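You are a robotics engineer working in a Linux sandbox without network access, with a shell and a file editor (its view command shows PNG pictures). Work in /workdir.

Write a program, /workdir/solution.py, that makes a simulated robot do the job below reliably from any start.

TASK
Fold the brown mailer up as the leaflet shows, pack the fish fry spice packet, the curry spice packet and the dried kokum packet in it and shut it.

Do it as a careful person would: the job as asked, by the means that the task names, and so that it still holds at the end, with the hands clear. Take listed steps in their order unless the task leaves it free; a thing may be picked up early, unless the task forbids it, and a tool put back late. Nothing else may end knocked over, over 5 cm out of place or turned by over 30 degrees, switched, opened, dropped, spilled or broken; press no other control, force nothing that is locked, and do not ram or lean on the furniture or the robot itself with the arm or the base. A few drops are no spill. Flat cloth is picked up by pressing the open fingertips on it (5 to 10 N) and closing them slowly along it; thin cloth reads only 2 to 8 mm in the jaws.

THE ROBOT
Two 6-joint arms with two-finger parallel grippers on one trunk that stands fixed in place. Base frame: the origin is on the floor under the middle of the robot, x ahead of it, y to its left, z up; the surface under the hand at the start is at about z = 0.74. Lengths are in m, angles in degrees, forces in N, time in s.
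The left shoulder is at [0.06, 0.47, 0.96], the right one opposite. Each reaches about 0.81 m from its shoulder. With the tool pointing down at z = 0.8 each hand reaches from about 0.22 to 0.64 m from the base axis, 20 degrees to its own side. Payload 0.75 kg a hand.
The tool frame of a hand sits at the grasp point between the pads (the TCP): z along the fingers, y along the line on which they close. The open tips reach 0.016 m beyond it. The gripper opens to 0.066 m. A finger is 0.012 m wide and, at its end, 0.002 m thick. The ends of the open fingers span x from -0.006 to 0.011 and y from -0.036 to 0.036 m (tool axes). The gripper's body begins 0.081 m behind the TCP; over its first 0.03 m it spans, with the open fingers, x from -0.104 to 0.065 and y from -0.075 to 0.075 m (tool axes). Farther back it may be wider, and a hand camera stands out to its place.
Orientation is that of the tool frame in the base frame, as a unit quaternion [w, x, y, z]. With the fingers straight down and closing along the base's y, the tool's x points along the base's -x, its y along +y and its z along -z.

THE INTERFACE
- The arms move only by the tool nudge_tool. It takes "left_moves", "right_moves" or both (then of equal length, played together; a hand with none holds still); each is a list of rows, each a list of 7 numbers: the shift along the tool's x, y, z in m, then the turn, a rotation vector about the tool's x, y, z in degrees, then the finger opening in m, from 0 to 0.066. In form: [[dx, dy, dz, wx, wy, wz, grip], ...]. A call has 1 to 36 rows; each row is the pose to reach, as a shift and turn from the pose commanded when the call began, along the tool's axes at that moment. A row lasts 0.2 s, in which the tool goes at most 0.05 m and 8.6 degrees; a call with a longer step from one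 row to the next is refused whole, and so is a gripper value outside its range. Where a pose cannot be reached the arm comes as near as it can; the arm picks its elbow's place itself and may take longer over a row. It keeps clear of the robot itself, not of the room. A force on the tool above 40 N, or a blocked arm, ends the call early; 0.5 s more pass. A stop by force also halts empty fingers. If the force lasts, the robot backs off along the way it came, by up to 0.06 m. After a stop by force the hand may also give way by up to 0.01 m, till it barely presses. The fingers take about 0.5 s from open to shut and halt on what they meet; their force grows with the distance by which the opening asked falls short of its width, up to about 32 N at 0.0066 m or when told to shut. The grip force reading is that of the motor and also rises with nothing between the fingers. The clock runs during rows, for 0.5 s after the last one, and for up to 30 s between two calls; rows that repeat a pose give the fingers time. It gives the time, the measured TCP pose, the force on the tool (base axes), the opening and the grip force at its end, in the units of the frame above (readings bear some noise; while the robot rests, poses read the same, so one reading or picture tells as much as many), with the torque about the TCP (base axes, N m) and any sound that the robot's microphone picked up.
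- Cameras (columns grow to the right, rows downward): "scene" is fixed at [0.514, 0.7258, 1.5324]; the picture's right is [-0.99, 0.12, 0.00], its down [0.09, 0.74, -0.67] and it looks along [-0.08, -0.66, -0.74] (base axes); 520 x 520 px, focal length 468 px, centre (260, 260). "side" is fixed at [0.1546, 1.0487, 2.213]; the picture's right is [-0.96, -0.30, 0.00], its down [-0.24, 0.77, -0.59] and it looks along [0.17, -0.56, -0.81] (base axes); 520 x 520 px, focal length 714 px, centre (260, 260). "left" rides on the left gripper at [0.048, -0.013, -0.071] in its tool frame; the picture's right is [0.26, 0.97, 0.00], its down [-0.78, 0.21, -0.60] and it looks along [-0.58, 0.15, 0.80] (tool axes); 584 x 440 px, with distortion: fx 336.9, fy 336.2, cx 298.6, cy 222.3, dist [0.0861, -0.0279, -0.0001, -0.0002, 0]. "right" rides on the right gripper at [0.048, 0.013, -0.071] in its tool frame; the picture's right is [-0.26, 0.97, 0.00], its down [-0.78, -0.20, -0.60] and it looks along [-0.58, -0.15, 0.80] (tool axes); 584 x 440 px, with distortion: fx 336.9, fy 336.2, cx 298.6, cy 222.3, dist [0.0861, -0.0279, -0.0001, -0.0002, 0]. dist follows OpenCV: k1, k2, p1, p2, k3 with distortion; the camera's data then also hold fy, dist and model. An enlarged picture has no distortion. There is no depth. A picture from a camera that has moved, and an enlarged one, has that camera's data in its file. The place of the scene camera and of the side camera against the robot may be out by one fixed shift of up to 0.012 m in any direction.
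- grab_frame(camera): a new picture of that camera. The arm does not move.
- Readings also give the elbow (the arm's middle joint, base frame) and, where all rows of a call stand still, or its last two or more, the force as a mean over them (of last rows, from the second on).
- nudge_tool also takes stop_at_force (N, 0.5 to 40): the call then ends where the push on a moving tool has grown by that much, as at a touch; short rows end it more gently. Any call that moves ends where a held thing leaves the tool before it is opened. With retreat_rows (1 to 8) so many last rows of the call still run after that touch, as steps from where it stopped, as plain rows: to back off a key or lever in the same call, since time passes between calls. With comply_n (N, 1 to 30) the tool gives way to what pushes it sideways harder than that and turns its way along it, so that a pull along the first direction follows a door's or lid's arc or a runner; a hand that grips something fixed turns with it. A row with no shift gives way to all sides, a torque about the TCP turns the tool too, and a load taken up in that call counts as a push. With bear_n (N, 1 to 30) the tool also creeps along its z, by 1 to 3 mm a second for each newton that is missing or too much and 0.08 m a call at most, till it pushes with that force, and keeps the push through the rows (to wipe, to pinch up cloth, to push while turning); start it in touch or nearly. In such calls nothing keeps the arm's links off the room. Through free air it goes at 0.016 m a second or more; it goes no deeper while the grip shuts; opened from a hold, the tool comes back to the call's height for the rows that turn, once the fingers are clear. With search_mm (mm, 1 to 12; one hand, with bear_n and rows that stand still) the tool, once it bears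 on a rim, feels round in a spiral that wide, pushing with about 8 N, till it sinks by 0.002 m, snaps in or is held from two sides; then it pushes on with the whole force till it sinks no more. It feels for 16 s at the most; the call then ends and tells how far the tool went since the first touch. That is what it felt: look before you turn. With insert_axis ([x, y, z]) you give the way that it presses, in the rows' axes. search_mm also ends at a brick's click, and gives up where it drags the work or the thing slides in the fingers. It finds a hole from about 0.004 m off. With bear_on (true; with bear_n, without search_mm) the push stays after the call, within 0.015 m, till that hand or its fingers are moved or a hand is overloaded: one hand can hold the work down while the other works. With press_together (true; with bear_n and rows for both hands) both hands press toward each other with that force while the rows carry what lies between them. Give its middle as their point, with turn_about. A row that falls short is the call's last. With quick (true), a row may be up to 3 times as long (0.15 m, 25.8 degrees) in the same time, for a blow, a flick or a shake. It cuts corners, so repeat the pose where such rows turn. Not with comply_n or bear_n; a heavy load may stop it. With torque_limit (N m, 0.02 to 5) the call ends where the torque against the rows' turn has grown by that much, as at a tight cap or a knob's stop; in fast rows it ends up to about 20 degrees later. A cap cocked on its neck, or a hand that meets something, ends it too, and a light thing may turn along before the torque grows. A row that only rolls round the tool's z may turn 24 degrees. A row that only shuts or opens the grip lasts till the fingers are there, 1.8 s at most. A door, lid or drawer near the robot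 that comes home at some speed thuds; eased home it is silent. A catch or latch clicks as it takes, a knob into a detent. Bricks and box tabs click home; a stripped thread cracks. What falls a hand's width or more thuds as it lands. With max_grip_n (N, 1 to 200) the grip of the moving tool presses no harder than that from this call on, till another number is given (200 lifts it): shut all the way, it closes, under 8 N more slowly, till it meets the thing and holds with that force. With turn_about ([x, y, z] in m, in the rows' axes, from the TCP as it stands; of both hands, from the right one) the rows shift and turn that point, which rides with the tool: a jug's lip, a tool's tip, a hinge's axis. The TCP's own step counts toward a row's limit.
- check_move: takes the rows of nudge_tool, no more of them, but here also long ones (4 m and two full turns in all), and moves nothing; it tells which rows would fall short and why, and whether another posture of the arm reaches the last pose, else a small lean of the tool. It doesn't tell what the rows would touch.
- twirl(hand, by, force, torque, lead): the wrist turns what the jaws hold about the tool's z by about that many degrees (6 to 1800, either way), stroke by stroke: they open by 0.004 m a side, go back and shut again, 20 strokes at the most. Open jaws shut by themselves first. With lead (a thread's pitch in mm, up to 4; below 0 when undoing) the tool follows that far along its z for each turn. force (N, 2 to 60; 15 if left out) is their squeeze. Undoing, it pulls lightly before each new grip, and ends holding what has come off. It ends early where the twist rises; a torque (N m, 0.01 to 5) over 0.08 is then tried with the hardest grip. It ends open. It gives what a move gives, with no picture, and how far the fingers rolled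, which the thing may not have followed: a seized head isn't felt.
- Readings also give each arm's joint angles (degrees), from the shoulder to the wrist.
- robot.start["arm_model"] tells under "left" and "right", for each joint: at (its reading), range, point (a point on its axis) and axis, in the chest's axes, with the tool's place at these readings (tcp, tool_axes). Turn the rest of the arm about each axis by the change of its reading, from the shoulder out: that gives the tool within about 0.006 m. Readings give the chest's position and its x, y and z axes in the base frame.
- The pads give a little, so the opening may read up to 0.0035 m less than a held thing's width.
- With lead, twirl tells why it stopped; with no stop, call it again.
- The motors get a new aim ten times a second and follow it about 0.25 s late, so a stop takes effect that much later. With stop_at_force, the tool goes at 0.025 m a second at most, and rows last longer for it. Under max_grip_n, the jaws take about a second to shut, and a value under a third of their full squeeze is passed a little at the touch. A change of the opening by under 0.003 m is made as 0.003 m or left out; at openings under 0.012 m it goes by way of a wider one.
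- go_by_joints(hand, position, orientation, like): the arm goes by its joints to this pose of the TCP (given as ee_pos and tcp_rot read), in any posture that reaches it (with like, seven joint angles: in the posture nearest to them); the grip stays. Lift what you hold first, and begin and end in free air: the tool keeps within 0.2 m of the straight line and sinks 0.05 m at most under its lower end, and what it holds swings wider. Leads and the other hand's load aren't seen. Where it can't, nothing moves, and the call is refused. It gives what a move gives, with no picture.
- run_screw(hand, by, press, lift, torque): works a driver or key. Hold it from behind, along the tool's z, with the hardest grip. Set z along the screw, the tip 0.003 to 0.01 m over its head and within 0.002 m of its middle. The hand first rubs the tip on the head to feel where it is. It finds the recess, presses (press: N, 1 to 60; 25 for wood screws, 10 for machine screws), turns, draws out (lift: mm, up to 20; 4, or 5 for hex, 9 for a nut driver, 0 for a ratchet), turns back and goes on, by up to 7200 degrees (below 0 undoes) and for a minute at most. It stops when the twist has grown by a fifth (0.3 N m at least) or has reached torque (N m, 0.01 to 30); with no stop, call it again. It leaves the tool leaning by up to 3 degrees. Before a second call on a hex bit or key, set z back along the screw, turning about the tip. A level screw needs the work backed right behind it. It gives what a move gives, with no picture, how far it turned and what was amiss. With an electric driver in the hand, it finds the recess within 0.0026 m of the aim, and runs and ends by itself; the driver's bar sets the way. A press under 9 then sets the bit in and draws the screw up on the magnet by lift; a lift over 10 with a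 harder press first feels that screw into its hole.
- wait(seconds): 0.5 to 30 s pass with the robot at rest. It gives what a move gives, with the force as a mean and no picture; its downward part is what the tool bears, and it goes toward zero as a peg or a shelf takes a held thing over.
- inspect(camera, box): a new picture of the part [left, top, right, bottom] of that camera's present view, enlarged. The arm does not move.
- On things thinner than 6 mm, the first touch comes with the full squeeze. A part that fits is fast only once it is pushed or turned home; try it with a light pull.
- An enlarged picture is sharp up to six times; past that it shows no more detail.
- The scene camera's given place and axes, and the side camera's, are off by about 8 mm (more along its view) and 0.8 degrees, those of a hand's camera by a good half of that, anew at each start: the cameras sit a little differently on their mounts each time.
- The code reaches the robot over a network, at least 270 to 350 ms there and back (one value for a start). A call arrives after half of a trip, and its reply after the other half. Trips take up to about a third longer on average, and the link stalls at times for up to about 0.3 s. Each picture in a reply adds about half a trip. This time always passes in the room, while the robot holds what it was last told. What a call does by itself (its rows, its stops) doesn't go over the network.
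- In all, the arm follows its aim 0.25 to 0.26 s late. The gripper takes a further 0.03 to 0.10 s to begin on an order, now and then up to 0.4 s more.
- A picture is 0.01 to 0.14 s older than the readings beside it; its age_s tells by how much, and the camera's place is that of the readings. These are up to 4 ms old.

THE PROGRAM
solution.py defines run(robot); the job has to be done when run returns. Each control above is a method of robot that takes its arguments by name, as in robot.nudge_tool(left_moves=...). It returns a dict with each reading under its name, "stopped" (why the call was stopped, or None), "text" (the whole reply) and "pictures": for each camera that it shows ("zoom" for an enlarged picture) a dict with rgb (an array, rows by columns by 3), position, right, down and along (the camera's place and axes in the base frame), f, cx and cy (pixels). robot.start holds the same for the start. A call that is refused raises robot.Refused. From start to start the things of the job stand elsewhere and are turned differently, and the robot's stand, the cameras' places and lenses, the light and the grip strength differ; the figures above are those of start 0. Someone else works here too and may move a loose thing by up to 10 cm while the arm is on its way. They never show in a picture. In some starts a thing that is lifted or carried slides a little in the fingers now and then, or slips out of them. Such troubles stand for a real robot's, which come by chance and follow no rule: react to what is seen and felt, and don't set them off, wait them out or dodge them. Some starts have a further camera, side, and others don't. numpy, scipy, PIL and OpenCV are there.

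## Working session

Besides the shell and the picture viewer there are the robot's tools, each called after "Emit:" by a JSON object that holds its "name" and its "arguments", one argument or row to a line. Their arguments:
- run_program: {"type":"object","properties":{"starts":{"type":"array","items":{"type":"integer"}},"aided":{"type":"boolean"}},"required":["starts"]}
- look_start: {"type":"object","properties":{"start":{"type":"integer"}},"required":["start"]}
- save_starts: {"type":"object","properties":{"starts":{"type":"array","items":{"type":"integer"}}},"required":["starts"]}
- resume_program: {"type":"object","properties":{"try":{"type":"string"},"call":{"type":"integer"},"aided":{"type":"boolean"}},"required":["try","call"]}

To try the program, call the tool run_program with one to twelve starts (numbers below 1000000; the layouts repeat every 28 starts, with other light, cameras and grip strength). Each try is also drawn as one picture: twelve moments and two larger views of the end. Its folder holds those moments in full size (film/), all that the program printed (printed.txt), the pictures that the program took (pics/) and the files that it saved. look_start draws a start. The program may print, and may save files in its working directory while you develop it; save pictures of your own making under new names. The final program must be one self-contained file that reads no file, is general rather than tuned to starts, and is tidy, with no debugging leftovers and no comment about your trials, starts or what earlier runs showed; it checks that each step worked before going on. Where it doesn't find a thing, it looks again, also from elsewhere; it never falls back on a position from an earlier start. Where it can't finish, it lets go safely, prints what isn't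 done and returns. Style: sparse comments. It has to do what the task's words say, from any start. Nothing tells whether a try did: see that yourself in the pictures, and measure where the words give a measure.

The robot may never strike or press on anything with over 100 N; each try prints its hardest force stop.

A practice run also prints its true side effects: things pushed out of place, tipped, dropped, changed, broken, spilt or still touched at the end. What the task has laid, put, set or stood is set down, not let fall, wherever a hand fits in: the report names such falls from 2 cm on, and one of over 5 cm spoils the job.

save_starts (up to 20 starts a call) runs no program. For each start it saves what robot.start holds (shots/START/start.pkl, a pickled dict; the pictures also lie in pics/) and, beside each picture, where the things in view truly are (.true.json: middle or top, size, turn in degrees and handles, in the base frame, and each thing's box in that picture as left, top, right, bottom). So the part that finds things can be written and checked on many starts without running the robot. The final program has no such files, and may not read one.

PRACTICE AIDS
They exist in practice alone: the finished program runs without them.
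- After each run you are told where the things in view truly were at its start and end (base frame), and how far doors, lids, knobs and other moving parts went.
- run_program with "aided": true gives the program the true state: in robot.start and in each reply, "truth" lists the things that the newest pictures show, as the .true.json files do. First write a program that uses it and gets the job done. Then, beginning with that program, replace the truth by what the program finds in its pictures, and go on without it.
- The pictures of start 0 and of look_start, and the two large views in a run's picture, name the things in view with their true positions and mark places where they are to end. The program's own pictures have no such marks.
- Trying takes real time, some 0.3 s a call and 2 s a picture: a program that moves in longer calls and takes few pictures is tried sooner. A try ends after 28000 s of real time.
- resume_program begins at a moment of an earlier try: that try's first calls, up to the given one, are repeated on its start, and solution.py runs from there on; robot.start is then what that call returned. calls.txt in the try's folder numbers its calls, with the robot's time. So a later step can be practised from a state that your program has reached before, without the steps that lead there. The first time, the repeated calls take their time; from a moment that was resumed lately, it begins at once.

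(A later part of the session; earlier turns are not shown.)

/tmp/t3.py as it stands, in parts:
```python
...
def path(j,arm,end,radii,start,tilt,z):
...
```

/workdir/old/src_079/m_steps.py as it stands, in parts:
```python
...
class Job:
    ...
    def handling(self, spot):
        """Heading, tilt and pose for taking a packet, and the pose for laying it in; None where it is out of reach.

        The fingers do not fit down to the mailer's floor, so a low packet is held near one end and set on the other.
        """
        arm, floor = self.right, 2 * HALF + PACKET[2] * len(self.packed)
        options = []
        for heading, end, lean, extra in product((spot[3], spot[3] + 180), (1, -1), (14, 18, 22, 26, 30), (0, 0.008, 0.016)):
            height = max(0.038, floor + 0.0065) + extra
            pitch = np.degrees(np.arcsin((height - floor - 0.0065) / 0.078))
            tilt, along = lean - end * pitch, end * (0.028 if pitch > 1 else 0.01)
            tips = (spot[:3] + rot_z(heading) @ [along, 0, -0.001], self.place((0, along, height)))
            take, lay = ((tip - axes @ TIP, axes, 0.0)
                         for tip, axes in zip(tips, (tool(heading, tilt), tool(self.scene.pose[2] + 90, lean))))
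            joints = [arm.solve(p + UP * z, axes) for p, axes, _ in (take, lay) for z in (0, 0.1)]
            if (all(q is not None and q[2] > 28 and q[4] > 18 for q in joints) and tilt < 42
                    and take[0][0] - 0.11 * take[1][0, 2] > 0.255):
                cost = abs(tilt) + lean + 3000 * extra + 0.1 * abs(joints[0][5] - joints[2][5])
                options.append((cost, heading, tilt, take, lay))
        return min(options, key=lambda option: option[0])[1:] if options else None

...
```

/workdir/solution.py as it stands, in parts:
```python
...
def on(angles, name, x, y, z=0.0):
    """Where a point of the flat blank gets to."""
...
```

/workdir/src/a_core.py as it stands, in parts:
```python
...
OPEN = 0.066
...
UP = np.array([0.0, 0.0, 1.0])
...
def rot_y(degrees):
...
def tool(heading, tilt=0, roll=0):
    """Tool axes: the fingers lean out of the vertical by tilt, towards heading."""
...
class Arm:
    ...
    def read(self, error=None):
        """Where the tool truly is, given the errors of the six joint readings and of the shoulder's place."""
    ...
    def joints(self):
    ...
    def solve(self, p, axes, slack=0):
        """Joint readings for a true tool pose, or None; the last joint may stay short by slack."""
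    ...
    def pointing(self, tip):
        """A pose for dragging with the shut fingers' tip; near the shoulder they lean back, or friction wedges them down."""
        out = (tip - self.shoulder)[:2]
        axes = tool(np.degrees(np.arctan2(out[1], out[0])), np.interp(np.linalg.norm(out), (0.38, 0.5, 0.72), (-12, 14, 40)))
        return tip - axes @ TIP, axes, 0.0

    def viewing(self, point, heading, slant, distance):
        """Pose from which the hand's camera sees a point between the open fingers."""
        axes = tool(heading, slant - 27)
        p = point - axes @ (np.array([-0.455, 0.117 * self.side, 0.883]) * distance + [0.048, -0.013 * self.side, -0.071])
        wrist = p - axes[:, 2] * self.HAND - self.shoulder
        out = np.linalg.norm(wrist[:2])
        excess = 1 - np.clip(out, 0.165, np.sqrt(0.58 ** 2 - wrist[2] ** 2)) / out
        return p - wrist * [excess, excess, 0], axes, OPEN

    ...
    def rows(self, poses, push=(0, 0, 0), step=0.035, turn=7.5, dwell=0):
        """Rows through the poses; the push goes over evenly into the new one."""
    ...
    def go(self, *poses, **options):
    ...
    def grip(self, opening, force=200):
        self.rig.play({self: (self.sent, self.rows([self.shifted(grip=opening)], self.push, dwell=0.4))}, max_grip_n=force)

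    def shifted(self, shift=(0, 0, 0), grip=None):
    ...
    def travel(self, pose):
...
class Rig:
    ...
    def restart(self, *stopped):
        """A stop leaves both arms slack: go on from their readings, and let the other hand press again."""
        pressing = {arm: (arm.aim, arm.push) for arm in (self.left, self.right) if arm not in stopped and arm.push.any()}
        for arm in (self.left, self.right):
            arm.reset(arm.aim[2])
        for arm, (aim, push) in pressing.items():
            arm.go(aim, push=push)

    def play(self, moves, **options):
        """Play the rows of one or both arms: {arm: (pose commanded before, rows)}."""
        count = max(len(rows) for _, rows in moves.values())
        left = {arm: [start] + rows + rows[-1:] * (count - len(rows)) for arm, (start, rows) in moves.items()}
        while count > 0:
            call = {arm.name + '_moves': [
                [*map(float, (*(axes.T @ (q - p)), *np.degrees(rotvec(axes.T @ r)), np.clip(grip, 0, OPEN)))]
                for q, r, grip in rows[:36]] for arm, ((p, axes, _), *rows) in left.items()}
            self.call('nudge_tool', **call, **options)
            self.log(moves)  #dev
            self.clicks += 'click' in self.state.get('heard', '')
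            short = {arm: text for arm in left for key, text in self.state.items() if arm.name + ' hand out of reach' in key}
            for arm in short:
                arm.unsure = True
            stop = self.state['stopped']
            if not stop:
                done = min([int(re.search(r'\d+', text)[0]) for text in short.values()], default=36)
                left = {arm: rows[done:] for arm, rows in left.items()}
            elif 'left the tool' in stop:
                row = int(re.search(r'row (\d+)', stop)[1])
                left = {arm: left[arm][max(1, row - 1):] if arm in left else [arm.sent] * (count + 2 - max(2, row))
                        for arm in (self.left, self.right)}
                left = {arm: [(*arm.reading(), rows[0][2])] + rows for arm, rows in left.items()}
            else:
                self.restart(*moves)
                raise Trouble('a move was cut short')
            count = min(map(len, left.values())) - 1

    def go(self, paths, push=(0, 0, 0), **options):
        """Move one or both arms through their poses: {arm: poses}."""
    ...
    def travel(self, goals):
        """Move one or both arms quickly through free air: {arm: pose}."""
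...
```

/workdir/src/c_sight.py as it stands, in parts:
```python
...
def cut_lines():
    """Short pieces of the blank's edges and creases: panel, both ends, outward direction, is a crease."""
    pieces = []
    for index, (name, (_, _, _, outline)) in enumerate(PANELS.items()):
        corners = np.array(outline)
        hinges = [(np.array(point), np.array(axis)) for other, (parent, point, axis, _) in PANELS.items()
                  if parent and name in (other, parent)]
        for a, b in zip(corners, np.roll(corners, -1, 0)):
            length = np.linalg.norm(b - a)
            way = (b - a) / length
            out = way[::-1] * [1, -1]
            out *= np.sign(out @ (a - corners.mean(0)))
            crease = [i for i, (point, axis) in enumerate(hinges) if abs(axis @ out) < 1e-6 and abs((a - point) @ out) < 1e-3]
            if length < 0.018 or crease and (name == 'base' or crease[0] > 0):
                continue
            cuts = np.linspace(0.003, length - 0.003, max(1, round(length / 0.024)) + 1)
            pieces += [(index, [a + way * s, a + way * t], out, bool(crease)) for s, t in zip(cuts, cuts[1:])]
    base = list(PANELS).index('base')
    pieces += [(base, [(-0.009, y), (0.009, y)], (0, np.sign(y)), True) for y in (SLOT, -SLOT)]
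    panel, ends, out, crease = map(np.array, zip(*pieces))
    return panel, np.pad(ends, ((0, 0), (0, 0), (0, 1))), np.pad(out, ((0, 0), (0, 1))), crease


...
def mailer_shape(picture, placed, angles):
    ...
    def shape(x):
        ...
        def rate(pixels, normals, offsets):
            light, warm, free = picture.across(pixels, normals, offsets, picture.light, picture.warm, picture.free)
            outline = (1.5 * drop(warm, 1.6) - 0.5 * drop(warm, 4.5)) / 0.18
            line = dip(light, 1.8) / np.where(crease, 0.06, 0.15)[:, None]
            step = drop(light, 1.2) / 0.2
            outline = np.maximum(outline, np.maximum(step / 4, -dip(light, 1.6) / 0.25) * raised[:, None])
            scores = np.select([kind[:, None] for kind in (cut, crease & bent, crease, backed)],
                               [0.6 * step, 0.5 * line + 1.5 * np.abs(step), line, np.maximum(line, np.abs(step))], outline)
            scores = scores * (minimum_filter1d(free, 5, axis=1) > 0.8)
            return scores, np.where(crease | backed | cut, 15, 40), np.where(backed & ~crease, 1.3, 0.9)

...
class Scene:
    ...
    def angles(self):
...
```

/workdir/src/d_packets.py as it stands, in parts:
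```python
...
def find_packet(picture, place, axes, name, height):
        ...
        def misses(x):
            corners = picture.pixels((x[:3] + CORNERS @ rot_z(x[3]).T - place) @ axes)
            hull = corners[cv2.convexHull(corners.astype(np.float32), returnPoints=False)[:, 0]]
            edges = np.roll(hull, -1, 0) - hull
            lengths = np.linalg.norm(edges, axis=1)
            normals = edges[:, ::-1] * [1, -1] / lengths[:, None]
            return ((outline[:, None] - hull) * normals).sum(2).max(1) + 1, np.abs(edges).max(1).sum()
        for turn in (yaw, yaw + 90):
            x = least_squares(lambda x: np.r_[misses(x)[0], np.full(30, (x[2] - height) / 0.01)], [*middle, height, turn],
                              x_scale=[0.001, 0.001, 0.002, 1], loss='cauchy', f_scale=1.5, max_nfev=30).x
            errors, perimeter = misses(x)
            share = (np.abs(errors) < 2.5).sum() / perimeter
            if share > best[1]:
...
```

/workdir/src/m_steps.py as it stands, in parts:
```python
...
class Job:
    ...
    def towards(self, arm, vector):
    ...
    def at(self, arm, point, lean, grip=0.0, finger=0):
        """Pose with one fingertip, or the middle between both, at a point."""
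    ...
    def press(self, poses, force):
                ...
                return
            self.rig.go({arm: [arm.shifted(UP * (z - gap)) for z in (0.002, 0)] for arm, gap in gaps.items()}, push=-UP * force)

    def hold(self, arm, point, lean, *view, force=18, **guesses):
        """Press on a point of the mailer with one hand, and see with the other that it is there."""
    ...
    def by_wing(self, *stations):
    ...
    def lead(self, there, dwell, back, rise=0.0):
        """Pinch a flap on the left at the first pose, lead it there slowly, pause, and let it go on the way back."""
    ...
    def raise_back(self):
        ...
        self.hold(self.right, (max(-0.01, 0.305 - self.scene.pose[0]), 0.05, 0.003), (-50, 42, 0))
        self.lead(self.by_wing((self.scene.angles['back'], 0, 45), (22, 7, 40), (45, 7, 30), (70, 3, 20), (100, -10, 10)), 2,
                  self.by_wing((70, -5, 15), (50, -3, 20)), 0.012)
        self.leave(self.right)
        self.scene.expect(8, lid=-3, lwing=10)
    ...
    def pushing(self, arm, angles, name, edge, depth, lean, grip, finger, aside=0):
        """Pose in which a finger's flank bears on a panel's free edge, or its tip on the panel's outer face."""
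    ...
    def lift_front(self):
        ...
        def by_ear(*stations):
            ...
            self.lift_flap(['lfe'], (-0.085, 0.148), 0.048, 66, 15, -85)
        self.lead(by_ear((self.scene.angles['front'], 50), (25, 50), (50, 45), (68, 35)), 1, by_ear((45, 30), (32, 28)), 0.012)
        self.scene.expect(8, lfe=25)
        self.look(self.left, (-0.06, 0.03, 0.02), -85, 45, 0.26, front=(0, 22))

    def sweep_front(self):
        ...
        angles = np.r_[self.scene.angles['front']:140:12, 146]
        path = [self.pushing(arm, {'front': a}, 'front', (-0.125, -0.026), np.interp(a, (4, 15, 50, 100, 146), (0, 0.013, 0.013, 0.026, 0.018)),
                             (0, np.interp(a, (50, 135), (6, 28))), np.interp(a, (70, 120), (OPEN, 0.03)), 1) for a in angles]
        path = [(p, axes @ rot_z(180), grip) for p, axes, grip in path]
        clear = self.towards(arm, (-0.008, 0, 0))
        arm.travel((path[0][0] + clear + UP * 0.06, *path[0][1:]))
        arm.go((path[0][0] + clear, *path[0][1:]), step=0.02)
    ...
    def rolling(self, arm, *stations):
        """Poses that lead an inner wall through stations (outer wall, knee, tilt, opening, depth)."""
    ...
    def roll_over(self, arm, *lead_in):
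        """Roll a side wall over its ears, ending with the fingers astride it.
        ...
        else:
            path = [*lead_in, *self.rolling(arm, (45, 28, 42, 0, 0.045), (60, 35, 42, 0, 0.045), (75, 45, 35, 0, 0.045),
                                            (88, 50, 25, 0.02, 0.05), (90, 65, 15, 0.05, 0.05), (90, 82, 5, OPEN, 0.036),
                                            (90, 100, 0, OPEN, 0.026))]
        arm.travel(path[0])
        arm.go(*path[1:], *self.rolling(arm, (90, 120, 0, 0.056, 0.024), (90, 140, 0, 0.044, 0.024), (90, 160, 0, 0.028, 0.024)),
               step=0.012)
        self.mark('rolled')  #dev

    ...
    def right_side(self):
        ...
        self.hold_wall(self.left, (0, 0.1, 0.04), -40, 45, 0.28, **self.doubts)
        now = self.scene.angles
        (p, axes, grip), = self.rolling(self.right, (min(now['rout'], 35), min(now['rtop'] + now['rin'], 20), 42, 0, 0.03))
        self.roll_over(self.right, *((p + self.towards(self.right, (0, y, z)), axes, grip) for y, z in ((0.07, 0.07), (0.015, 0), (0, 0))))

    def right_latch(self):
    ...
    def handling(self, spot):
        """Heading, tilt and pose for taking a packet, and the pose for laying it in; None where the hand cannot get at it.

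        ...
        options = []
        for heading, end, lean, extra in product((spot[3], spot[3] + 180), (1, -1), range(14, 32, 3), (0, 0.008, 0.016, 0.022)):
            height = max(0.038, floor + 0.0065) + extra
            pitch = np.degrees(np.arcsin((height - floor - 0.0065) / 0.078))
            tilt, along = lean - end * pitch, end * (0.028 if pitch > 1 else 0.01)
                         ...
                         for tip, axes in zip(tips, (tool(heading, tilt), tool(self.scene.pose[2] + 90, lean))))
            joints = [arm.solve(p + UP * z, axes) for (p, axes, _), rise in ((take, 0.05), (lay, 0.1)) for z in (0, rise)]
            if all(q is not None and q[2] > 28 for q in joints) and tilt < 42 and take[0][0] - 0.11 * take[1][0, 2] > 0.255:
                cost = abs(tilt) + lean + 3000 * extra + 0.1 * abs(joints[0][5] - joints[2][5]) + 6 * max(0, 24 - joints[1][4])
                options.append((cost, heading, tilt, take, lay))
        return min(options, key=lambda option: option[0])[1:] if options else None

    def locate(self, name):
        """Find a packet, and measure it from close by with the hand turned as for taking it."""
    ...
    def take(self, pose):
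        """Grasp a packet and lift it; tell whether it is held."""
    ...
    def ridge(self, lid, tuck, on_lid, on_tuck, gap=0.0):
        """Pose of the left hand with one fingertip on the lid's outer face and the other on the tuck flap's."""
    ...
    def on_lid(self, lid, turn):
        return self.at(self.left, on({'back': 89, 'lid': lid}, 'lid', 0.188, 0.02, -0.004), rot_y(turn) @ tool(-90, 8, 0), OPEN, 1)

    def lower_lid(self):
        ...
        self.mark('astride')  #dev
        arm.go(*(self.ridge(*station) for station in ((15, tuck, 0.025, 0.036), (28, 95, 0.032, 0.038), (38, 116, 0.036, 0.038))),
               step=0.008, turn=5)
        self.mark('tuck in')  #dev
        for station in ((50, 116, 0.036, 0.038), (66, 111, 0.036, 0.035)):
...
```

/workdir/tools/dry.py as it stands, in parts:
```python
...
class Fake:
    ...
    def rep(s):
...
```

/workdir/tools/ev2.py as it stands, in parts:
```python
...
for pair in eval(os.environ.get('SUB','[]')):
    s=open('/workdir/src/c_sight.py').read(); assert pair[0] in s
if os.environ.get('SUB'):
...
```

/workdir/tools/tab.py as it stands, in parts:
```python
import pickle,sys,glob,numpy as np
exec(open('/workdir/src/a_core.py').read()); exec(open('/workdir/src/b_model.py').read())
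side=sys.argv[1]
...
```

```bash
cd /workdir && python3 - <<'E'
exec(open('/workdir/tools/rep.py').read())
rep('a_core.py',
'''"""A pose for dragging with the shut fingers' tip; near the shoulder they lean back, or friction wedges them down."""''',
'''"""A pose for dragging with the shut fingers; near the shoulder they lean back, or friction wedges them down."""''',
'''        axes = tool(np.degrees(np.arctan2(out[1], out[0])), np.interp(np.linalg.norm(out), (0.38, 0.5, 0.72), (-12, 14, 40)))
''','''        tilt = np.interp(np.linalg.norm(out), (0.38, 0.5, 0.72), (-12, 14, 40))
        axes = tool(np.degrees(np.arctan2(out[1], out[0])), tilt)
''',
'''        p = point - axes @ (np.array([-0.455, 0.117 * self.side, 0.883]) * distance + [0.048, -0.013 * self.side, -0.071])
''','''        camera, sight = np.array([[0.048, -0.013 * self.side, -0.071], [-0.455, 0.117 * self.side, 0.883]])
        p = point - axes @ (camera + sight * distance)
''',
'''        self.rig.play({self: (self.sent, self.rows([self.shifted(grip=opening)], self.push, dwell=0.4))}, max_grip_n=force)
''','''        move = self.sent, self.rows([self.shifted(grip=opening)], self.push, dwell=0.4)
        self.rig.play({self: move}, max_grip_n=force)
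''',
'''        pressing = {arm: (arm.aim, arm.push) for arm in (self.left, self.right) if arm not in stopped and arm.push.any()}
''','''        pressing = {arm: (arm.aim, arm.push) for arm in (self.left, self.right)
                    if arm not in stopped and arm.push.any()}
''',
'''            short = {arm: text for arm in left for key, text in self.state.items() if arm.name + ' hand out of reach' in key}
''','''            short = {arm: text for arm in left for key, text in self.state.items()
                     if arm.name + ' hand out of reach' in key}
''')
rep('c_sight.py',
'''            crease = [i for i, (point, axis) in enumerate(hinges) if abs(axis @ out) < 1e-6 and abs((a - point) @ out) < 1e-3]
''','''            crease = [i for i, (point, axis) in enumerate(hinges)
                      if abs(axis @ out) < 1e-6 and abs((a - point) @ out) < 1e-3]
''',
'''                               [0.6 * step, 0.5 * line + 1.5 * np.abs(step), line, np.maximum(line, np.abs(step))], outline)
''','''                               [0.6 * step, 0.5 * line + 1.5 * np.abs(step), line, np.maximum(line, np.abs(step))],
                               outline)
''')
rep('d_packets.py',
'''            x = least_squares(lambda x: np.r_[misses(x)[0], np.full(30, (x[2] - height) / 0.01)], [*middle, height, turn],
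                              x_scale=[0.001, 0.001, 0.002, 1], loss='cauchy', f_scale=1.5, max_nfev=30).x
''','''            x = least_squares(lambda x: np.r_[misses(x)[0], np.full(30, (x[2] - height) / 0.01)],
                              [*middle, height, turn], x_scale=[0.001, 0.001, 0.002, 1],
                              loss='cauchy', f_scale=1.5, max_nfev=30).x
''')
rep('m_steps.py',
'''            self.rig.go({arm: [arm.shifted(UP * (z - gap)) for z in (0.002, 0)] for arm, gap in gaps.items()}, push=-UP * force)
''','''            self.rig.go({arm: [arm.shifted(UP * (z - gap)) for z in (0.002, 0)] for arm, gap in gaps.items()},
                        push=-UP * force)
''',
'''        self.lead(self.by_wing((self.scene.angles['back'], 0, 45), (22, 7, 40), (45, 7, 30), (70, 3, 20), (100, -10, 10)), 2,
                  self.by_wing((70, -5, 15), (50, -3, 20)), 0.012)
''','''        stations = [(self.scene.angles['back'], 0, 45), (22, 7, 40), (45, 7, 30), (70, 3, 20), (100, -10, 10)]
        self.lead(self.by_wing(*stations), 2, self.by_wing((70, -5, 15), (50, -3, 20)), 0.012)
''',
'''        self.lead(by_ear((self.scene.angles['front'], 50), (25, 50), (50, 45), (68, 35)), 1, by_ear((45, 30), (32, 28)), 0.012)
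''','''        self.lead(by_ear((self.scene.angles['front'], 50), (25, 50), (50, 45), (68, 35)), 1,
                  by_ear((45, 30), (32, 28)), 0.012)
''',
'''        path = [self.pushing(arm, {'front': a}, 'front', (-0.125, -0.026), np.interp(a, (4, 15, 50, 100, 146), (0, 0.013, 0.013, 0.026, 0.018)),
                             (0, np.interp(a, (50, 135), (6, 28))), np.interp(a, (70, 120), (OPEN, 0.03)), 1) for a in angles]
''','''        path = [self.pushing(arm, {'front': a}, 'front', (-0.125, -0.026),
                             np.interp(a, (4, 15, 50, 100, 146), (0, 0.013, 0.013, 0.026, 0.018)),
                             (0, np.interp(a, (50, 135), (6, 28))), np.interp(a, (70, 120), (OPEN, 0.03)), 1)
                for a in angles]
''',
'''            path = [*lead_in, *self.rolling(arm, (45, 28, 42, 0, 0.045), (60, 35, 42, 0, 0.045), (75, 45, 35, 0, 0.045),
                                            (88, 50, 25, 0.02, 0.05), (90, 65, 15, 0.05, 0.05), (90, 82, 5, OPEN, 0.036),
                                            (90, 100, 0, OPEN, 0.026))]
        arm.travel(path[0])
        arm.go(*path[1:], *self.rolling(arm, (90, 120, 0, 0.056, 0.024), (90, 140, 0, 0.044, 0.024), (90, 160, 0, 0.028, 0.024)),
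               step=0.012)
''','''            path = [*lead_in, *self.rolling(
                arm, (45, 28, 42, 0, 0.045), (60, 35, 42, 0, 0.045), (75, 45, 35, 0, 0.045), (88, 50, 25, 0.02, 0.05),
                (90, 65, 15, 0.05, 0.05), (90, 82, 5, OPEN, 0.036), (90, 100, 0, OPEN, 0.026))]
        path += self.rolling(arm, (90, 120, 0, 0.056, 0.024), (90, 140, 0, 0.044, 0.024), (90, 160, 0, 0.028, 0.024))
        arm.travel(path[0])
        arm.go(*path[1:], step=0.012)
''',
'''        now = self.scene.angles
        (p, axes, grip), = self.rolling(self.right, (min(now['rout'], 35), min(now['rtop'] + now['rin'], 20), 42, 0, 0.03))
        self.roll_over(self.right, *((p + self.towards(self.right, (0, y, z)), axes, grip) for y, z in ((0.07, 0.07), (0.015, 0), (0, 0))))
''','''        arm, now = self.right, self.scene.angles
        (p, *rest), = self.rolling(arm, (min(now['rout'], 35), min(now['rtop'] + now['rin'], 20), 42, 0, 0.03))
        self.roll_over(arm, *((p + self.towards(arm, (0, y, z)), *rest) for y, z in ((0.07, 0.07), (0.015, 0), (0, 0))))
''',
'''"""Heading, tilt and pose for taking a packet, and the pose for laying it in; None where the hand cannot get at it.''',
'''"""Heading, tilt and pose for taking a packet, and the pose for laying it in; None where it is out of reach.''',
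'''        for heading, end, lean, extra in product((spot[3], spot[3] + 180), (1, -1), range(14, 32, 3), (0, 0.008, 0.016, 0.022)):
''','''        for heading, end, lean, extra in product((spot[3], spot[3] + 180), (1, -1), range(14, 32, 3),
                                                 (0, 0.008, 0.016, 0.022)):
''',
'''            joints = [arm.solve(p + UP * z, axes) for (p, axes, _), rise in ((take, 0.05), (lay, 0.1)) for z in (0, rise)]
            if all(q is not None and q[2] > 28 for q in joints) and tilt < 42 and take[0][0] - 0.11 * take[1][0, 2] > 0.255:
                cost = abs(tilt) + lean + 3000 * extra + 0.1 * abs(joints[0][5] - joints[2][5]) + 6 * max(0, 24 - joints[1][4])
                options.append((cost, heading, tilt, take, lay))
''','''            joints = [arm.solve(p + UP * z, axes)
                      for (p, axes, _), rise in ((take, 0.05), (lay, 0.1)) for z in (0, rise)]
            off_stand = take[0][0] - 0.11 * take[1][0, 2] > 0.255
            if all(q is not None and q[2] > 28 for q in joints) and tilt < 42 and off_stand:
                strain = 0.1 * abs(joints[0][5] - joints[2][5]) + 6 * max(0, 24 - joints[1][4])
                options.append((abs(tilt) + lean + 3000 * extra + strain, heading, tilt, take, lay))
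''',
'''        return self.at(self.left, on({'back': 89, 'lid': lid}, 'lid', 0.188, 0.02, -0.004), rot_y(turn) @ tool(-90, 8, 0), OPEN, 1)
''','''        point = on({'back': 89, 'lid': lid}, 'lid', 0.188, 0.02, -0.004)
        return self.at(self.left, point, rot_y(turn) @ tool(-90, 8, 0), OPEN, 1)
''',
'''        arm.go(*(self.ridge(*station) for station in ((15, tuck, 0.025, 0.036), (28, 95, 0.032, 0.038), (38, 116, 0.036, 0.038))),
               step=0.008, turn=5)
''','''        stations = (15, tuck, 0.025, 0.036), (28, 95, 0.032, 0.038), (38, 116, 0.036, 0.038)
        arm.go(*(self.ridge(*station) for station in stations), step=0.008, turn=5)
''')
E
./mk.sh tries=3 && python3 tools/dry.py 3 2>&1 | tail -5 | cut -c1-200; ./mk.sh final; awk 'length>120{print FNR": "$0}' solution.py; cp solution.py old/final_089.py
```

```text
3 292 calls 655 s  24x LEAN right 3.5 -4.0 [0.35 0.01 0.82] {('front_wall', 1113, 'l', 'hands'): -3, ('right_latch', 1389, 'r', 'hands'): -1}
1644 lines
```

Emit:
{"name": "run_program", "arguments": {
  "starts": [100,101,102,103,104,105,106,107,108,109,110,111],
  "aided": false
}}

```text
start 100: the program ran to its end; ended at 921 s after 459 calls; force stops 0; side effects: none; picture: runs/089_start100/film.png
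truly, at the start (base frame, m): brown mailer middle [0.308, 0.189, 0.741], turned -127.0 degrees; fish fry spice packet middle [0.586, -0.201, 0.752], turned 140.0 degrees; brown mailer inside top [0.311, 0.187, 0.743], turned -127.0 degrees; curry spice packet middle [0.521, -0.27, 0.752], turned 133.0 degrees; dried kokum packet middle [0.456, -0.339, 0.752], turned 139.0 degrees; brown mailer right back ear middle [0.304, 0.039, 0.741], turned to 0.0 degrees (shut 90.0, open 0.0); brown mailer back wall middle [0.379, 0.136, 0.741], turned to -0.0 degrees (shut 90.0, open 0.0); brown mailer right lid wing middle [0.376, -0.01, 0.741], turned to 0.0 degrees (shut 90.0, open 0.0); brown mailer lid middle [0.448, 0.085, 0.741], turned to -0.0 degrees (shut 90.0, open 0.0); narrow parcel tray middle [0.521, -0.27, 0.745], turned 137.0 degrees; brown mailer right outer wall middle [0.224, 0.077, 0.741], turned to -0.0 degrees (shut 90.0, open 0.0); brown mailer right wall top middle [0.2, 0.045, 0.741], turned to -0.0 degrees (shut 90.0, open 0.0); brown mailer right inner wall middle [0.177, 0.014, 0.741], turned to -0.0 degrees (shut 90.0, open 0.0); brown mailer tuck flap middle [0.514, 0.035, 0.741], turned to -0.0 degrees (shut 90.0, open 0.0); brown mailer right front ear middle [0.165, 0.143, 0.741], turned to -0.0 degrees (shut 90.0, open 0.0); brown mailer left back ear middle [0.451, 0.236, 0.741], turned to 0.0 degrees (shut 90.0, open 0.0)
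truly, at the end (base frame, m): brown mailer middle [0.324, 0.114, 0.741], turned -88.0 degrees; fish fry spice packet middle [0.323, 0.119, 0.751], turned 93.0 degrees; brown mailer inside top [0.328, 0.114, 0.743], turned -88.0 degrees; curry spice packet middle [0.325, 0.114, 0.767], turned 92.0 degrees; brown mailer left wall top middle [0.321, 0.214, 0.814], turned to 91.8 degrees (shut 90.0, open 0.0); brown mailer left outer wall middle [0.321, 0.217, 0.778], turned to 89.6 degrees (shut 90.0, open 0.0); brown mailer left front ear middle [0.292, 0.213, 0.777], turned to 89.5 degrees (shut 90.0, open 0.0); brown mailer left lid wing middle [0.324, 0.204, 0.786], turned to 93.8 degrees (shut 90.0, open 0.0); brown mailer left inner wall middle [0.321, 0.21, 0.779], turned to 87.7 degrees (shut 90.0, open 0.0); brown mailer left back ear middle [0.349, 0.215, 0.776], turned to 89.5 degrees (shut 90.0, open 0.0); brown mailer right wall top middle [0.328, 0.014, 0.814], turned to 94.1 degrees (shut 90.0, open 0.0); brown mailer right outer wall middle [0.328, 0.011, 0.778], turned to 89.6 degrees (shut 90.0, open 0.0); brown mailer right front ear middle [0.299, 0.013, 0.777], turned to 89.5 degrees (shut 90.0, open 0.0); brown mailer right inner wall middle [0.328, 0.018, 0.778], turned to 85.3 degrees (shut 90.0, open 0.0); brown mailer right lid wing middle [0.33, 0.024, 0.786], turned to 94.6 degrees (shut 90.0, open 0.0); brown mailer right back ear middle [0.356, 0.015, 0.776], turned to 89.5 degrees (shut 90.0, open 0.0)
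truly, parts that move: brown mailer right back ear turns from 90 (shut) to 0 (open) degrees: 0 at the start, -26.1 to 172 on the way, 89.5 at the end; brown mailer back wall turns from 90 (shut) to 0 (open) degrees: -0 at the start, -0 to 146.1 on the way, 91 at the end; brown mailer right lid wing turns from 90 (shut) to 0 (open) degrees: 0 at the start, -18.2 to 172 on the way, 94.6 at the end; brown mailer lid turns from 90 (shut) to 0 (open) degrees: -0 at the start, -56.1 to 91.5 on the way, 91.5 at the end; brown mailer right outer wall turns from 90 (shut) to 0 (open) degrees: -0 at the start, -0 to 90.3 on the way, 89.6 at the end; brown mailer right wall top turns from 90 (shut) to 0 (open) degrees: -0 at the start, -0.2 to 99.1 on the way, 94.1 at the end; brown mailer right inner wall turns from 90 (shut) to 0 (open) degrees: -0 at the start, -0 to 110 on the way, 85.3 at the end; brown mailer tuck flap turns from 90 (shut) to 0 (open) degrees: -0 at the start, -4 to 128.3 on the way, 88.2 at the end

start 101: the program ran to its end; ended at 689 s after 341 calls; force stops 0; side effects: none; picture: runs/089_start101/film.png
truly, at the start (base frame, m): brown mailer middle [0.309, 0.199, 0.741], turned -75.0 degrees; fish fry spice packet middle [0.572, -0.201, 0.752], turned 97.0 degrees; brown mailer inside top [0.313, 0.2, 0.743], turned -75.0 degrees; curry spice packet middle [0.477, -0.208, 0.752], turned 90.0 degrees; dried kokum packet middle [0.382, -0.214, 0.752], turned 96.0 degrees; narrow parcel tray middle [0.477, -0.208, 0.745], turned 94.0 degrees; brown mailer right inner wall middle [0.365, -0.012, 0.741], turned to 0.0 degrees (shut 90.0, open 0.0); brown mailer front wall middle [0.224, 0.177, 0.741], turned to -0.0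 degrees (shut 90.0, open 0.0); brown mailer right outer wall middle [0.345, 0.064, 0.741], turned to -0.0 degrees (shut 90.0, open 0.0); brown mailer back wall middle [0.394, 0.222, 0.741], turned to -0.0 degrees (shut 90.0, open 0.0); brown mailer right front ear middle [0.257, 0.058, 0.741], turned to -0.0 degrees (shut 90.0, open 0.0); brown mailer right back ear middle [0.424, 0.103, 0.741], turned to 0.0 degrees (shut 90.0, open 0.0); brown mailer right wall top middle [0.355, 0.026, 0.741], turned to 0.0 degrees (shut 90.0, open 0.0); brown mailer left outer wall middle [0.273, 0.335, 0.741], turned to -0.0 degrees (shut 90.0, open 0.0); brown mailer lid middle [0.477, 0.244, 0.741], turned to -0.0 degrees (shut 90.0, open 0.0); brown mailer left front ear middle [0.194, 0.296, 0.741], turned to -0.0 degrees (shut 90.0, open 0.0)
truly, at the end (base frame, m): brown mailer middle [0.323, 0.112, 0.741], turned -87.0 degrees; fish fry spice packet middle [0.323, 0.116, 0.751], turned 95.0 degrees; brown mailer inside top [0.327, 0.112, 0.743], turned -87.0 degrees; curry spice packet middle [0.322, 0.109, 0.767], turned 94.0 degrees; dried kokum packet middle [0.324, 0.114, 0.783], turned 93.0 degrees; brown mailer left wall top middle [0.318, 0.212, 0.814], turned to 91.5 degrees (shut 90.0, open 0.0); brown mailer left outer wall middle [0.318, 0.216, 0.778], turned to 89.6 degrees (shut 90.0, open 0.0); brown mailer left lid wing middle [0.321, 0.202, 0.786], turned to 94.7 degrees (shut 90.0, open 0.0); brown mailer left front ear middle [0.289, 0.211, 0.777], turned to 89.5 degrees (shut 90.0, open 0.0); brown mailer left inner wall middle [0.318, 0.208, 0.779], turned to 88.0 degrees (shut 90.0, open 0.0); brown mailer left back ear middle [0.346, 0.213, 0.776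], turned to 89.5 degrees (shut 90.0, open 0.0); brown mailer right wall top middle [0.328, 0.012, 0.814], turned to 93.1 degrees (shut 90.0, open 0.0); narrow parcel tray middle [0.477, -0.208, 0.745], turned 94.0 degrees; brown mailer right outer wall middle [0.328, 0.009, 0.778], turned to 89.6 degrees (shut 90.0, open 0.0); brown mailer right front ear middle [0.299, 0.011, 0.777], turned to 89.5 degrees (shut 90.0, open 0.0); brown mailer right inner wall middle [0.328, 0.016, 0.779], turned to 86.3 degrees (shut 90.0, open 0.0)
truly, parts that move: brown mailer right inner wall turns from 90 (shut) to 0 (open) degrees: 0 at the start, 0 to 109.8 on the way, 86.3 at the end; brown mailer front wall turns from 90 (shut) to 0 (open) degrees: -0 at the start, -0 to 139 on the way, 89.3 at the end; brown mailer right outer wall turns from 90 (shut) to 0 (open) degrees: -0 at the start, -0.1 to 90.4 on the way, 89.6 at the end; brown mailer back wall turns from 90 (shut) to 0 (open) degrees: -0 at the start, -0 to 151 on the way, 91 at the end; brown mailer right front ear turns from 90 (shut) to 0 (open) degrees: -0 at the start, -8.5 to 172 on the way, 89.5 at the end; brown mailer right back ear turns from 90 (shut) to 0 (open) degrees: 0 at the start, -38 to 172 on the way, 89.5 at the end; brown mailer right wall top turns from 90 (shut) to 0 (open) degrees: 0 at the start, -0.2 to 99 on the way, 93.1 at the end; brown mailer left outer wall turns from 90 (shut) to 0 (open) degrees: -0 at the start, -0 to 90.5 on the way, 89.6 at the end

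start 102: the program ran to its end; ended at 709 s after 359 calls; force stops 0; side effects: none; picture: runs/089_start102/film.png
truly, at the start (base frame, m): brown mailer middle [0.451, 0.259, 0.741], turned -70.0 degrees; fish fry spice packet middle [0.614, -0.249, 0.752], turned 67.0 degrees; brown mailer inside top [0.454, 0.26, 0.743], turned -70.0 degrees; curry spice packet middle [0.529, -0.207, 0.752], turned 60.0 degrees; dried kokum packet middle [0.444, -0.165, 0.752], turned 66.0 degrees; brown mailer front wall middle [0.368, 0.228, 0.741], turned to -0.0 degrees (shut 90.0, open 0.0); brown mailer right front ear middle [0.412, 0.114, 0.741], turned to -0.0 degrees (shut 90.0, open 0.0); brown mailer left front ear middle [0.327, 0.344, 0.741], turned to -0.0 degrees (shut 90.0, open 0.0); brown mailer back wall middle [0.533, 0.289, 0.741], turned to -0.0 degrees (shut 90.0, open 0.0); brown mailer right outer wall middle [0.499, 0.127, 0.741], turned to -0.0 degrees (shut 90.0, open 0.0); brown mailer left outer wall middle [0.402, 0.39, 0.741], turned to -0.0 degrees (shut 90.0, open 0.0); brown mailer right wall top middle [0.513, 0.09, 0.741], turned to 0.0 degrees (shut 90.0, open 0.0); brown mailer right back ear middle [0.574, 0.173, 0.741], turned to 0.0 degrees (shut 90.0, open 0.0); brown mailer left back ear middle [0.49, 0.404, 0.741], turned to 0.0 degrees (shut 90.0, open 0.0); brown mailer left wall top middle [0.389, 0.428, 0.741], turned to 0.0 degrees (shut 90.0, open 0.0); brown mailer right inner wall middle [0.526, 0.053, 0.741], turned to 0.0 degrees (shut 90.0, open 0.0)
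truly, at the end (base frame, m): brown mailer middle [0.321, 0.116, 0.741], turned -89.0 degrees; fish fry spice packet middle [0.322, 0.124, 0.751], turned 92.0 degrees; brown mailer inside top [0.325, 0.116, 0.743], turned -89.0 degrees; curry spice packet middle [0.321, 0.113, 0.767], turned 91.0 degrees; dried kokum packet middle [0.321, 0.117, 0.783], turned 91.0 degrees; brown mailer left wall top middle [0.319, 0.216, 0.814], turned to 91.8 degrees (shut 90.0, open 0.0); brown mailer left outer wall middle [0.319, 0.219, 0.778], turned to 89.6 degrees (shut 90.0, open 0.0); brown mailer left front ear middle [0.29, 0.215, 0.777], turned to 89.5 degrees (shut 90.0, open 0.0); brown mailer left lid wing middle [0.322, 0.205, 0.786], turned to 94.8 degrees (shut 90.0, open 0.0); brown mailer left inner wall middle [0.319, 0.212, 0.779], turned to 87.6 degrees (shut 90.0, open 0.0); brown mailer left back ear middle [0.347, 0.216, 0.776], turned to 89.5 degrees (shut 90.0, open 0.0); brown mailer right wall top middle [0.323, 0.015, 0.814], turned to 93.8 degrees (shut 90.0, open 0.0); brown mailer right outer wall middle [0.323, 0.012, 0.778], turned to 89.6 degrees (shut 90.0, open 0.0); brown mailer right front ear middle [0.293, 0.015, 0.777], turned to 89.5 degrees (shut 90.0, open 0.0); brown mailer right inner wall middle [0.323, 0.019, 0.778], turned to 85.6 degrees (shut 90.0, open 0.0); brown mailer right lid wing middle [0.325, 0.026, 0.786], turned to 94.8 degrees (shut 90.0, open 0.0)
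truly, parts that move: brown mailer front wall turns from 90 (shut) to 0 (open) degrees: -0 at the start, -0 to 137 on the way, 89.3 at the end; brown mailer right front ear turns from 90 (shut) to 0 (open) degrees: -0 at the start, -13.1 to 172 on the way, 89.5 at the end; brown mailer left front ear turns from 90 (shut) to 0 (open) degrees: -0 at the start, -4.4 to 172 on the way, 89.5 at the end; brown mailer back wall turns from 90 (shut) to 0 (open) degrees: -0 at the start, -0 to 150.6 on the way, 91 at the end; brown mailer right outer wall turns from 90 (shut) to 0 (open) degrees: -0 at the start, -0 to 90.3 on the way, 89.6 at the end; brown mailer left outer wall turns from 90 (shut) to 0 (open) degrees: -0 at the start, -0 to 90.4 on the way, 89.6 at the end; brown mailer right wall top turns from 90 (shut) to 0 (open) degrees: 0 at the start, -0.3 to 99 on the way, 93.8 at the end; brown mailer right back ear turns from 90 (shut) to 0 (open) degrees: 0 at the start, -41.9 to 172 on the way, 89.5 at the end

start 103: the program ran to its end; ended at 705 s after 344 calls; force stops 0; side effects: none; picture: runs/089_start103/film.png
truly, at the start (base frame, m): brown mailer middle [0.308, 0.117, 0.741], turned -106.0 degrees; fish fry spice packet middle [0.413, -0.238, 0.752], turned 163.0 degrees; brown mailer inside top [0.312, 0.116, 0.743], turned -106.0 degrees; curry spice packet middle [0.38, -0.327, 0.752], turned 156.0 degrees; dried kokum packet middle [0.347, -0.416, 0.752], turned 162.0 degrees; brown mailer right outer wall middle [0.269, -0.018, 0.741], turned to -0.0 degrees (shut 90.0, open 0.0); brown mailer right wall top middle [0.258, -0.056, 0.741], turned to 0.0 degrees (shut 90.0, open 0.0); brown mailer right back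 ear middle [0.357, -0.025, 0.741], turned to 0.0 degrees (shut 90.0, open 0.0); brown mailer right front ear middle [0.191, 0.023, 0.741], turned to -0.0 degrees (shut 90.0, open 0.0); brown mailer right inner wall middle [0.247, -0.093, 0.741], turned to 0.0 degrees (shut 90.0, open 0.0); brown mailer back wall middle [0.393, 0.092, 0.741], turned to -0.0 degrees (shut 90.0, open 0.0); brown mailer front wall middle [0.224, 0.141, 0.741], turned to -0.0 degrees (shut 90.0, open 0.0); narrow parcel tray middle [0.38, -0.327, 0.745], turned 160.0 degrees; brown mailer right lid wing middle [0.441, -0.046, 0.741], turned to 0.0 degrees (shut 90.0, open 0.0); brown mailer lid middle [0.476, 0.068, 0.741], turned to -0.0 degrees (shut 90.0, open 0.0); brown mailer left back ear middle [0.426, 0.21, 0.741], turned to 0.0 degrees (shut 90.0, open 0.0)
truly, at the end (base frame, m): brown mailer middle [0.315, 0.11, 0.741], turned -89.0 degrees; fish fry spice packet middle [0.316, 0.116, 0.751], turned -87.0 degrees; brown mailer inside top [0.319, 0.11, 0.743], turned -89.0 degrees; curry spice packet middle [0.317, 0.11, 0.767], turned 91.0 degrees; dried kokum packet middle [0.318, 0.109, 0.783], turned 91.0 degrees; brown mailer left wall top middle [0.313, 0.21, 0.814], turned to 92.5 degrees (shut 90.0, open 0.0); brown mailer left outer wall middle [0.313, 0.213, 0.778], turned to 89.6 degrees (shut 90.0, open 0.0); brown mailer left lid wing middle [0.316, 0.2, 0.786], turned to 93.4 degrees (shut 90.0, open 0.0); brown mailer left front ear middle [0.284, 0.209, 0.777], turned to 89.5 degrees (shut 90.0, open 0.0); brown mailer left inner wall middle [0.313, 0.206, 0.779], turned to 87.0 degrees (shut 90.0, open 0.0); brown mailer left back ear middle [0.341, 0.21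, 0.776], turned to 89.5 degrees (shut 90.0, open 0.0); narrow parcel tray middle [0.38, -0.327, 0.745], turned 160.0 degrees; brown mailer right wall top middle [0.317, 0.01, 0.814], turned to 93.4 degrees (shut 90.0, open 0.0); brown mailer right outer wall middle [0.317, 0.006, 0.778], turned to 89.6 degrees (shut 90.0, open 0.0); brown mailer right inner wall middle [0.317, 0.013, 0.778], turned to 86.1 degrees (shut 90.0, open 0.0); brown mailer right lid wing middle [0.319, 0.019, 0.786], turned to 93.1 degrees (shut 90.0, open 0.0)
truly, parts that move: brown mailer right outer wall turns from 90 (shut) to 0 (open) degrees: -0 at the start, -0.1 to 90.3 on the way, 89.6 at the end; brown mailer right wall top turns from 90 (shut) to 0 (open) degrees: 0 at the start, -0.1 to 99 on the way, 93.4 at the end; brown mailer right back ear turns from 90 (shut) to 0 (open) degrees: 0 at the start, -37.6 to 172 on the way, 89.5 at the end; brown mailer right front ear turns from 90 (shut) to 0 (open) degrees: -0 at the start, -10.6 to 172 on the way, 89.5 at the end; brown mailer right inner wall turns from 90 (shut) to 0 (open) degrees: 0 at the start, 0 to 111.5 on the way, 86.1 at the end; brown mailer back wall turns from 90 (shut) to 0 (open) degrees: -0 at the start, -0 to 151.2 on the way, 91 at the end; brown mailer front wall turns from 90 (shut) to 0 (open) degrees: -0 at the start, -0 to 135.7 on the way, 89.3 at the end; brown mailer right lid wing turns from 90 (shut) to 0 (open) degrees: 0 at the start, -22.9 to 172 on the way, 93.1 at the end

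start 104: the program ran to its end; ended at 687 s after 342 calls; force stops 0; side effects: none; picture: runs/089_start104/film.png
truly, at the start (base frame, m): brown mailer middle [0.38, 0.21, 0.741], turned -78.0 degrees; fish fry spice packet middle [0.288, -0.203, 0.752], turned -95.0 degrees; brown mailer inside top [0.384, 0.21, 0.743], turned -78.0 degrees; curry spice packet middle [0.382, -0.217, 0.752], turned -102.0 degrees; dried kokum packet middle [0.476, -0.23, 0.752], turned -96.0 degrees; narrow parcel tray middle [0.382, -0.217, 0.745], turned -98.0 degrees; brown mailer front wall middle [0.294, 0.192, 0.741], turned to -0.0 degrees (shut 90.0, open 0.0); brown mailer right front ear middle [0.32, 0.072, 0.741], turned to -0.0 degrees (shut 90.0, open 0.0); brown mailer right outer wall middle [0.409, 0.073, 0.741], turned to -0.0 degrees (shut 90.0, open 0.0); brown mailer right inner wall middle [0.425, -0.005, 0.741], turned to 0.0 degrees (shut 90.0, open 0.0); brown mailer right wall top middle [0.417, 0.034, 0.741], turned to 0.0 degrees (shut 90.0, open 0.0); brown mailer back wall middle [0.466, 0.228, 0.741], turned to -0.0 degrees (shut 90.0, open 0.0); brown mailer right back ear middle [0.49, 0.107, 0.741], turned to 0.0 degrees (shut 90.0, open 0.0); brown mailer left front ear middle [0.27, 0.312, 0.741], turned to -0.0 degrees (shut 90.0, open 0.0); brown mailer left outer wall middle [0.352, 0.347, 0.741], turned to -0.0 degrees (shut 90.0, open 0.0); brown mailer left back ear middle [0.44, 0.347, 0.741], turned to 0.0 degrees (shut 90.0, open 0.0)
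truly, at the end (base frame, m): brown mailer middle [0.32, 0.114, 0.741], turned -88.0 degrees; fish fry spice packet middle [0.321, 0.12, 0.751], turned -86.0 degrees; brown mailer inside top [0.324, 0.115, 0.743], turned -88.0 degrees; curry spice packet middle [0.322, 0.111, 0.767], turned -86.0 degrees; dried kokum packet middle [0.321, 0.116, 0.783], turned -88.0 degrees; brown mailer left wall top middle [0.317, 0.215, 0.814], turned to 90.8 degrees (shut 90.0, open 0.0); narrow parcel tray middle [0.382, -0.217, 0.745], turned -98.0 degrees; brown mailer left outer wall middle [0.317, 0.218, 0.778], turned to 89.6 degrees (shut 90.0, open 0.0); brown mailer left lid wing middle [0.319, 0.204, 0.786], turned to 94.1 degrees (shut 90.0, open 0.0); brown mailer left front ear middle [0.288, 0.213, 0.777], turned to 89.5 degrees (shut 90.0, open 0.0); brown mailer left inner wall middle [0.317, 0.211, 0.779], turned to 88.7 degrees (shut 90.0, open 0.0); brown mailer left back ear middle [0.345, 0.215, 0.776], turned to 89.5 degrees (shut 90.0, open 0.0); brown mailer right wall top middle [0.324, 0.014, 0.814], turned to 93.6 degrees (shut 90.0, open 0.0); brown mailer right outer wall middle [0.324, 0.011, 0.778], turned to 89.6 degrees (shut 90.0, open 0.0); brown mailer right front ear middle [0.295, 0.013, 0.777], turned to 89.5 degrees (shut 90.0, open 0.0); brown mailer lid middle [0.32, 0.114, 0.812], turned to 91.4 degrees (shut 90.0, open 0.0)
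truly, parts that move: brown mailer front wall turns from 90 (shut) to 0 (open) degrees: -0 at the start, -0 to 138 on the way, 89.3 at the end; brown mailer right front ear turns from 90 (shut) to 0 (open) degrees: -0 at the start, -6 to 172 on the way, 89.5 at the end; brown mailer right outer wall turns from 90 (shut) to 0 (open) degrees: -0 at the start, -0 to 90.3 on the way, 89.6 at the end; brown mailer right inner wall turns from 90 (shut) to 0 (open) degrees: 0 at the start, 0 to 110.8 on the way, 85.7 at the end; brown mailer right wall top turns from 90 (shut) to 0 (open) degrees: 0 at the start, -0.1 to 98.9 on the way, 93.6 at the end; brown mailer back wall turns from 90 (shut) to 0 (open) degrees: -0 at the start, -0 to 150.6 on the way, 91 at the end; brown mailer right back ear turns from 90 (shut) to 0 (open) degrees: 0 at the start, -37.7 to 172 on the way, 89.5 at the end; brown mailer left front ear turns from 90 (shut) to 0 (open) degrees: -0 at the start, -6.8 to 172 on the way, 89.5 at the end

start 105: the program ran to its end; ended at 722 s after 366 calls; force stops 0; side effects: none; picture: runs/089_start105/film.png
truly, at the start (base frame, m): brown mailer middle [0.273, 0.084, 0.741], turned -72.0 degrees; fish fry spice packet middle [0.565, -0.291, 0.752], turned 119.0 degrees; brown mailer inside top [0.277, 0.085, 0.743], turned -72.0 degrees; curry spice packet middle [0.479, -0.332, 0.752], turned 112.0 degrees; dried kokum packet middle [0.394, -0.374, 0.752], turned 118.0 degrees; brown mailer right outer wall middle [0.317, -0.049, 0.741], turned to -0.0 degrees (shut 90.0, open 0.0); brown mailer front wall middle [0.19, 0.057, 0.741], turned to -0.0 degrees (shut 90.0, open 0.0); brown mailer right front ear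 middle [0.23, -0.06, 0.741], turned to -0.0 degrees (shut 90.0, open 0.0); brown mailer back wall middle [0.357, 0.112, 0.741], turned to -0.0 degrees (shut 90.0, open 0.0); brown mailer right back ear middle [0.394, -0.005, 0.741], turned to 0.0 degrees (shut 90.0, open 0.0); brown mailer right wall top middle [0.33, -0.087, 0.741], turned to 0.0 degrees (shut 90.0, open 0.0); brown mailer right inner wall middle [0.342, -0.124, 0.741], turned to 0.0 degrees (shut 90.0, open 0.0); narrow parcel tray middle [0.479, -0.332, 0.745], turned 116.0 degrees; brown mailer lid middle [0.439, 0.139, 0.741], turned to -0.0 degrees (shut 90.0, open 0.0); brown mailer right lid wing middle [0.475, 0.026, 0.741], turned to 0.0 degrees (shut 90.0, open 0.0); brown mailer left outer wall middle [0.229, 0.217, 0.741], turned to -0.0 degrees (shut 90.0, open 0.0)
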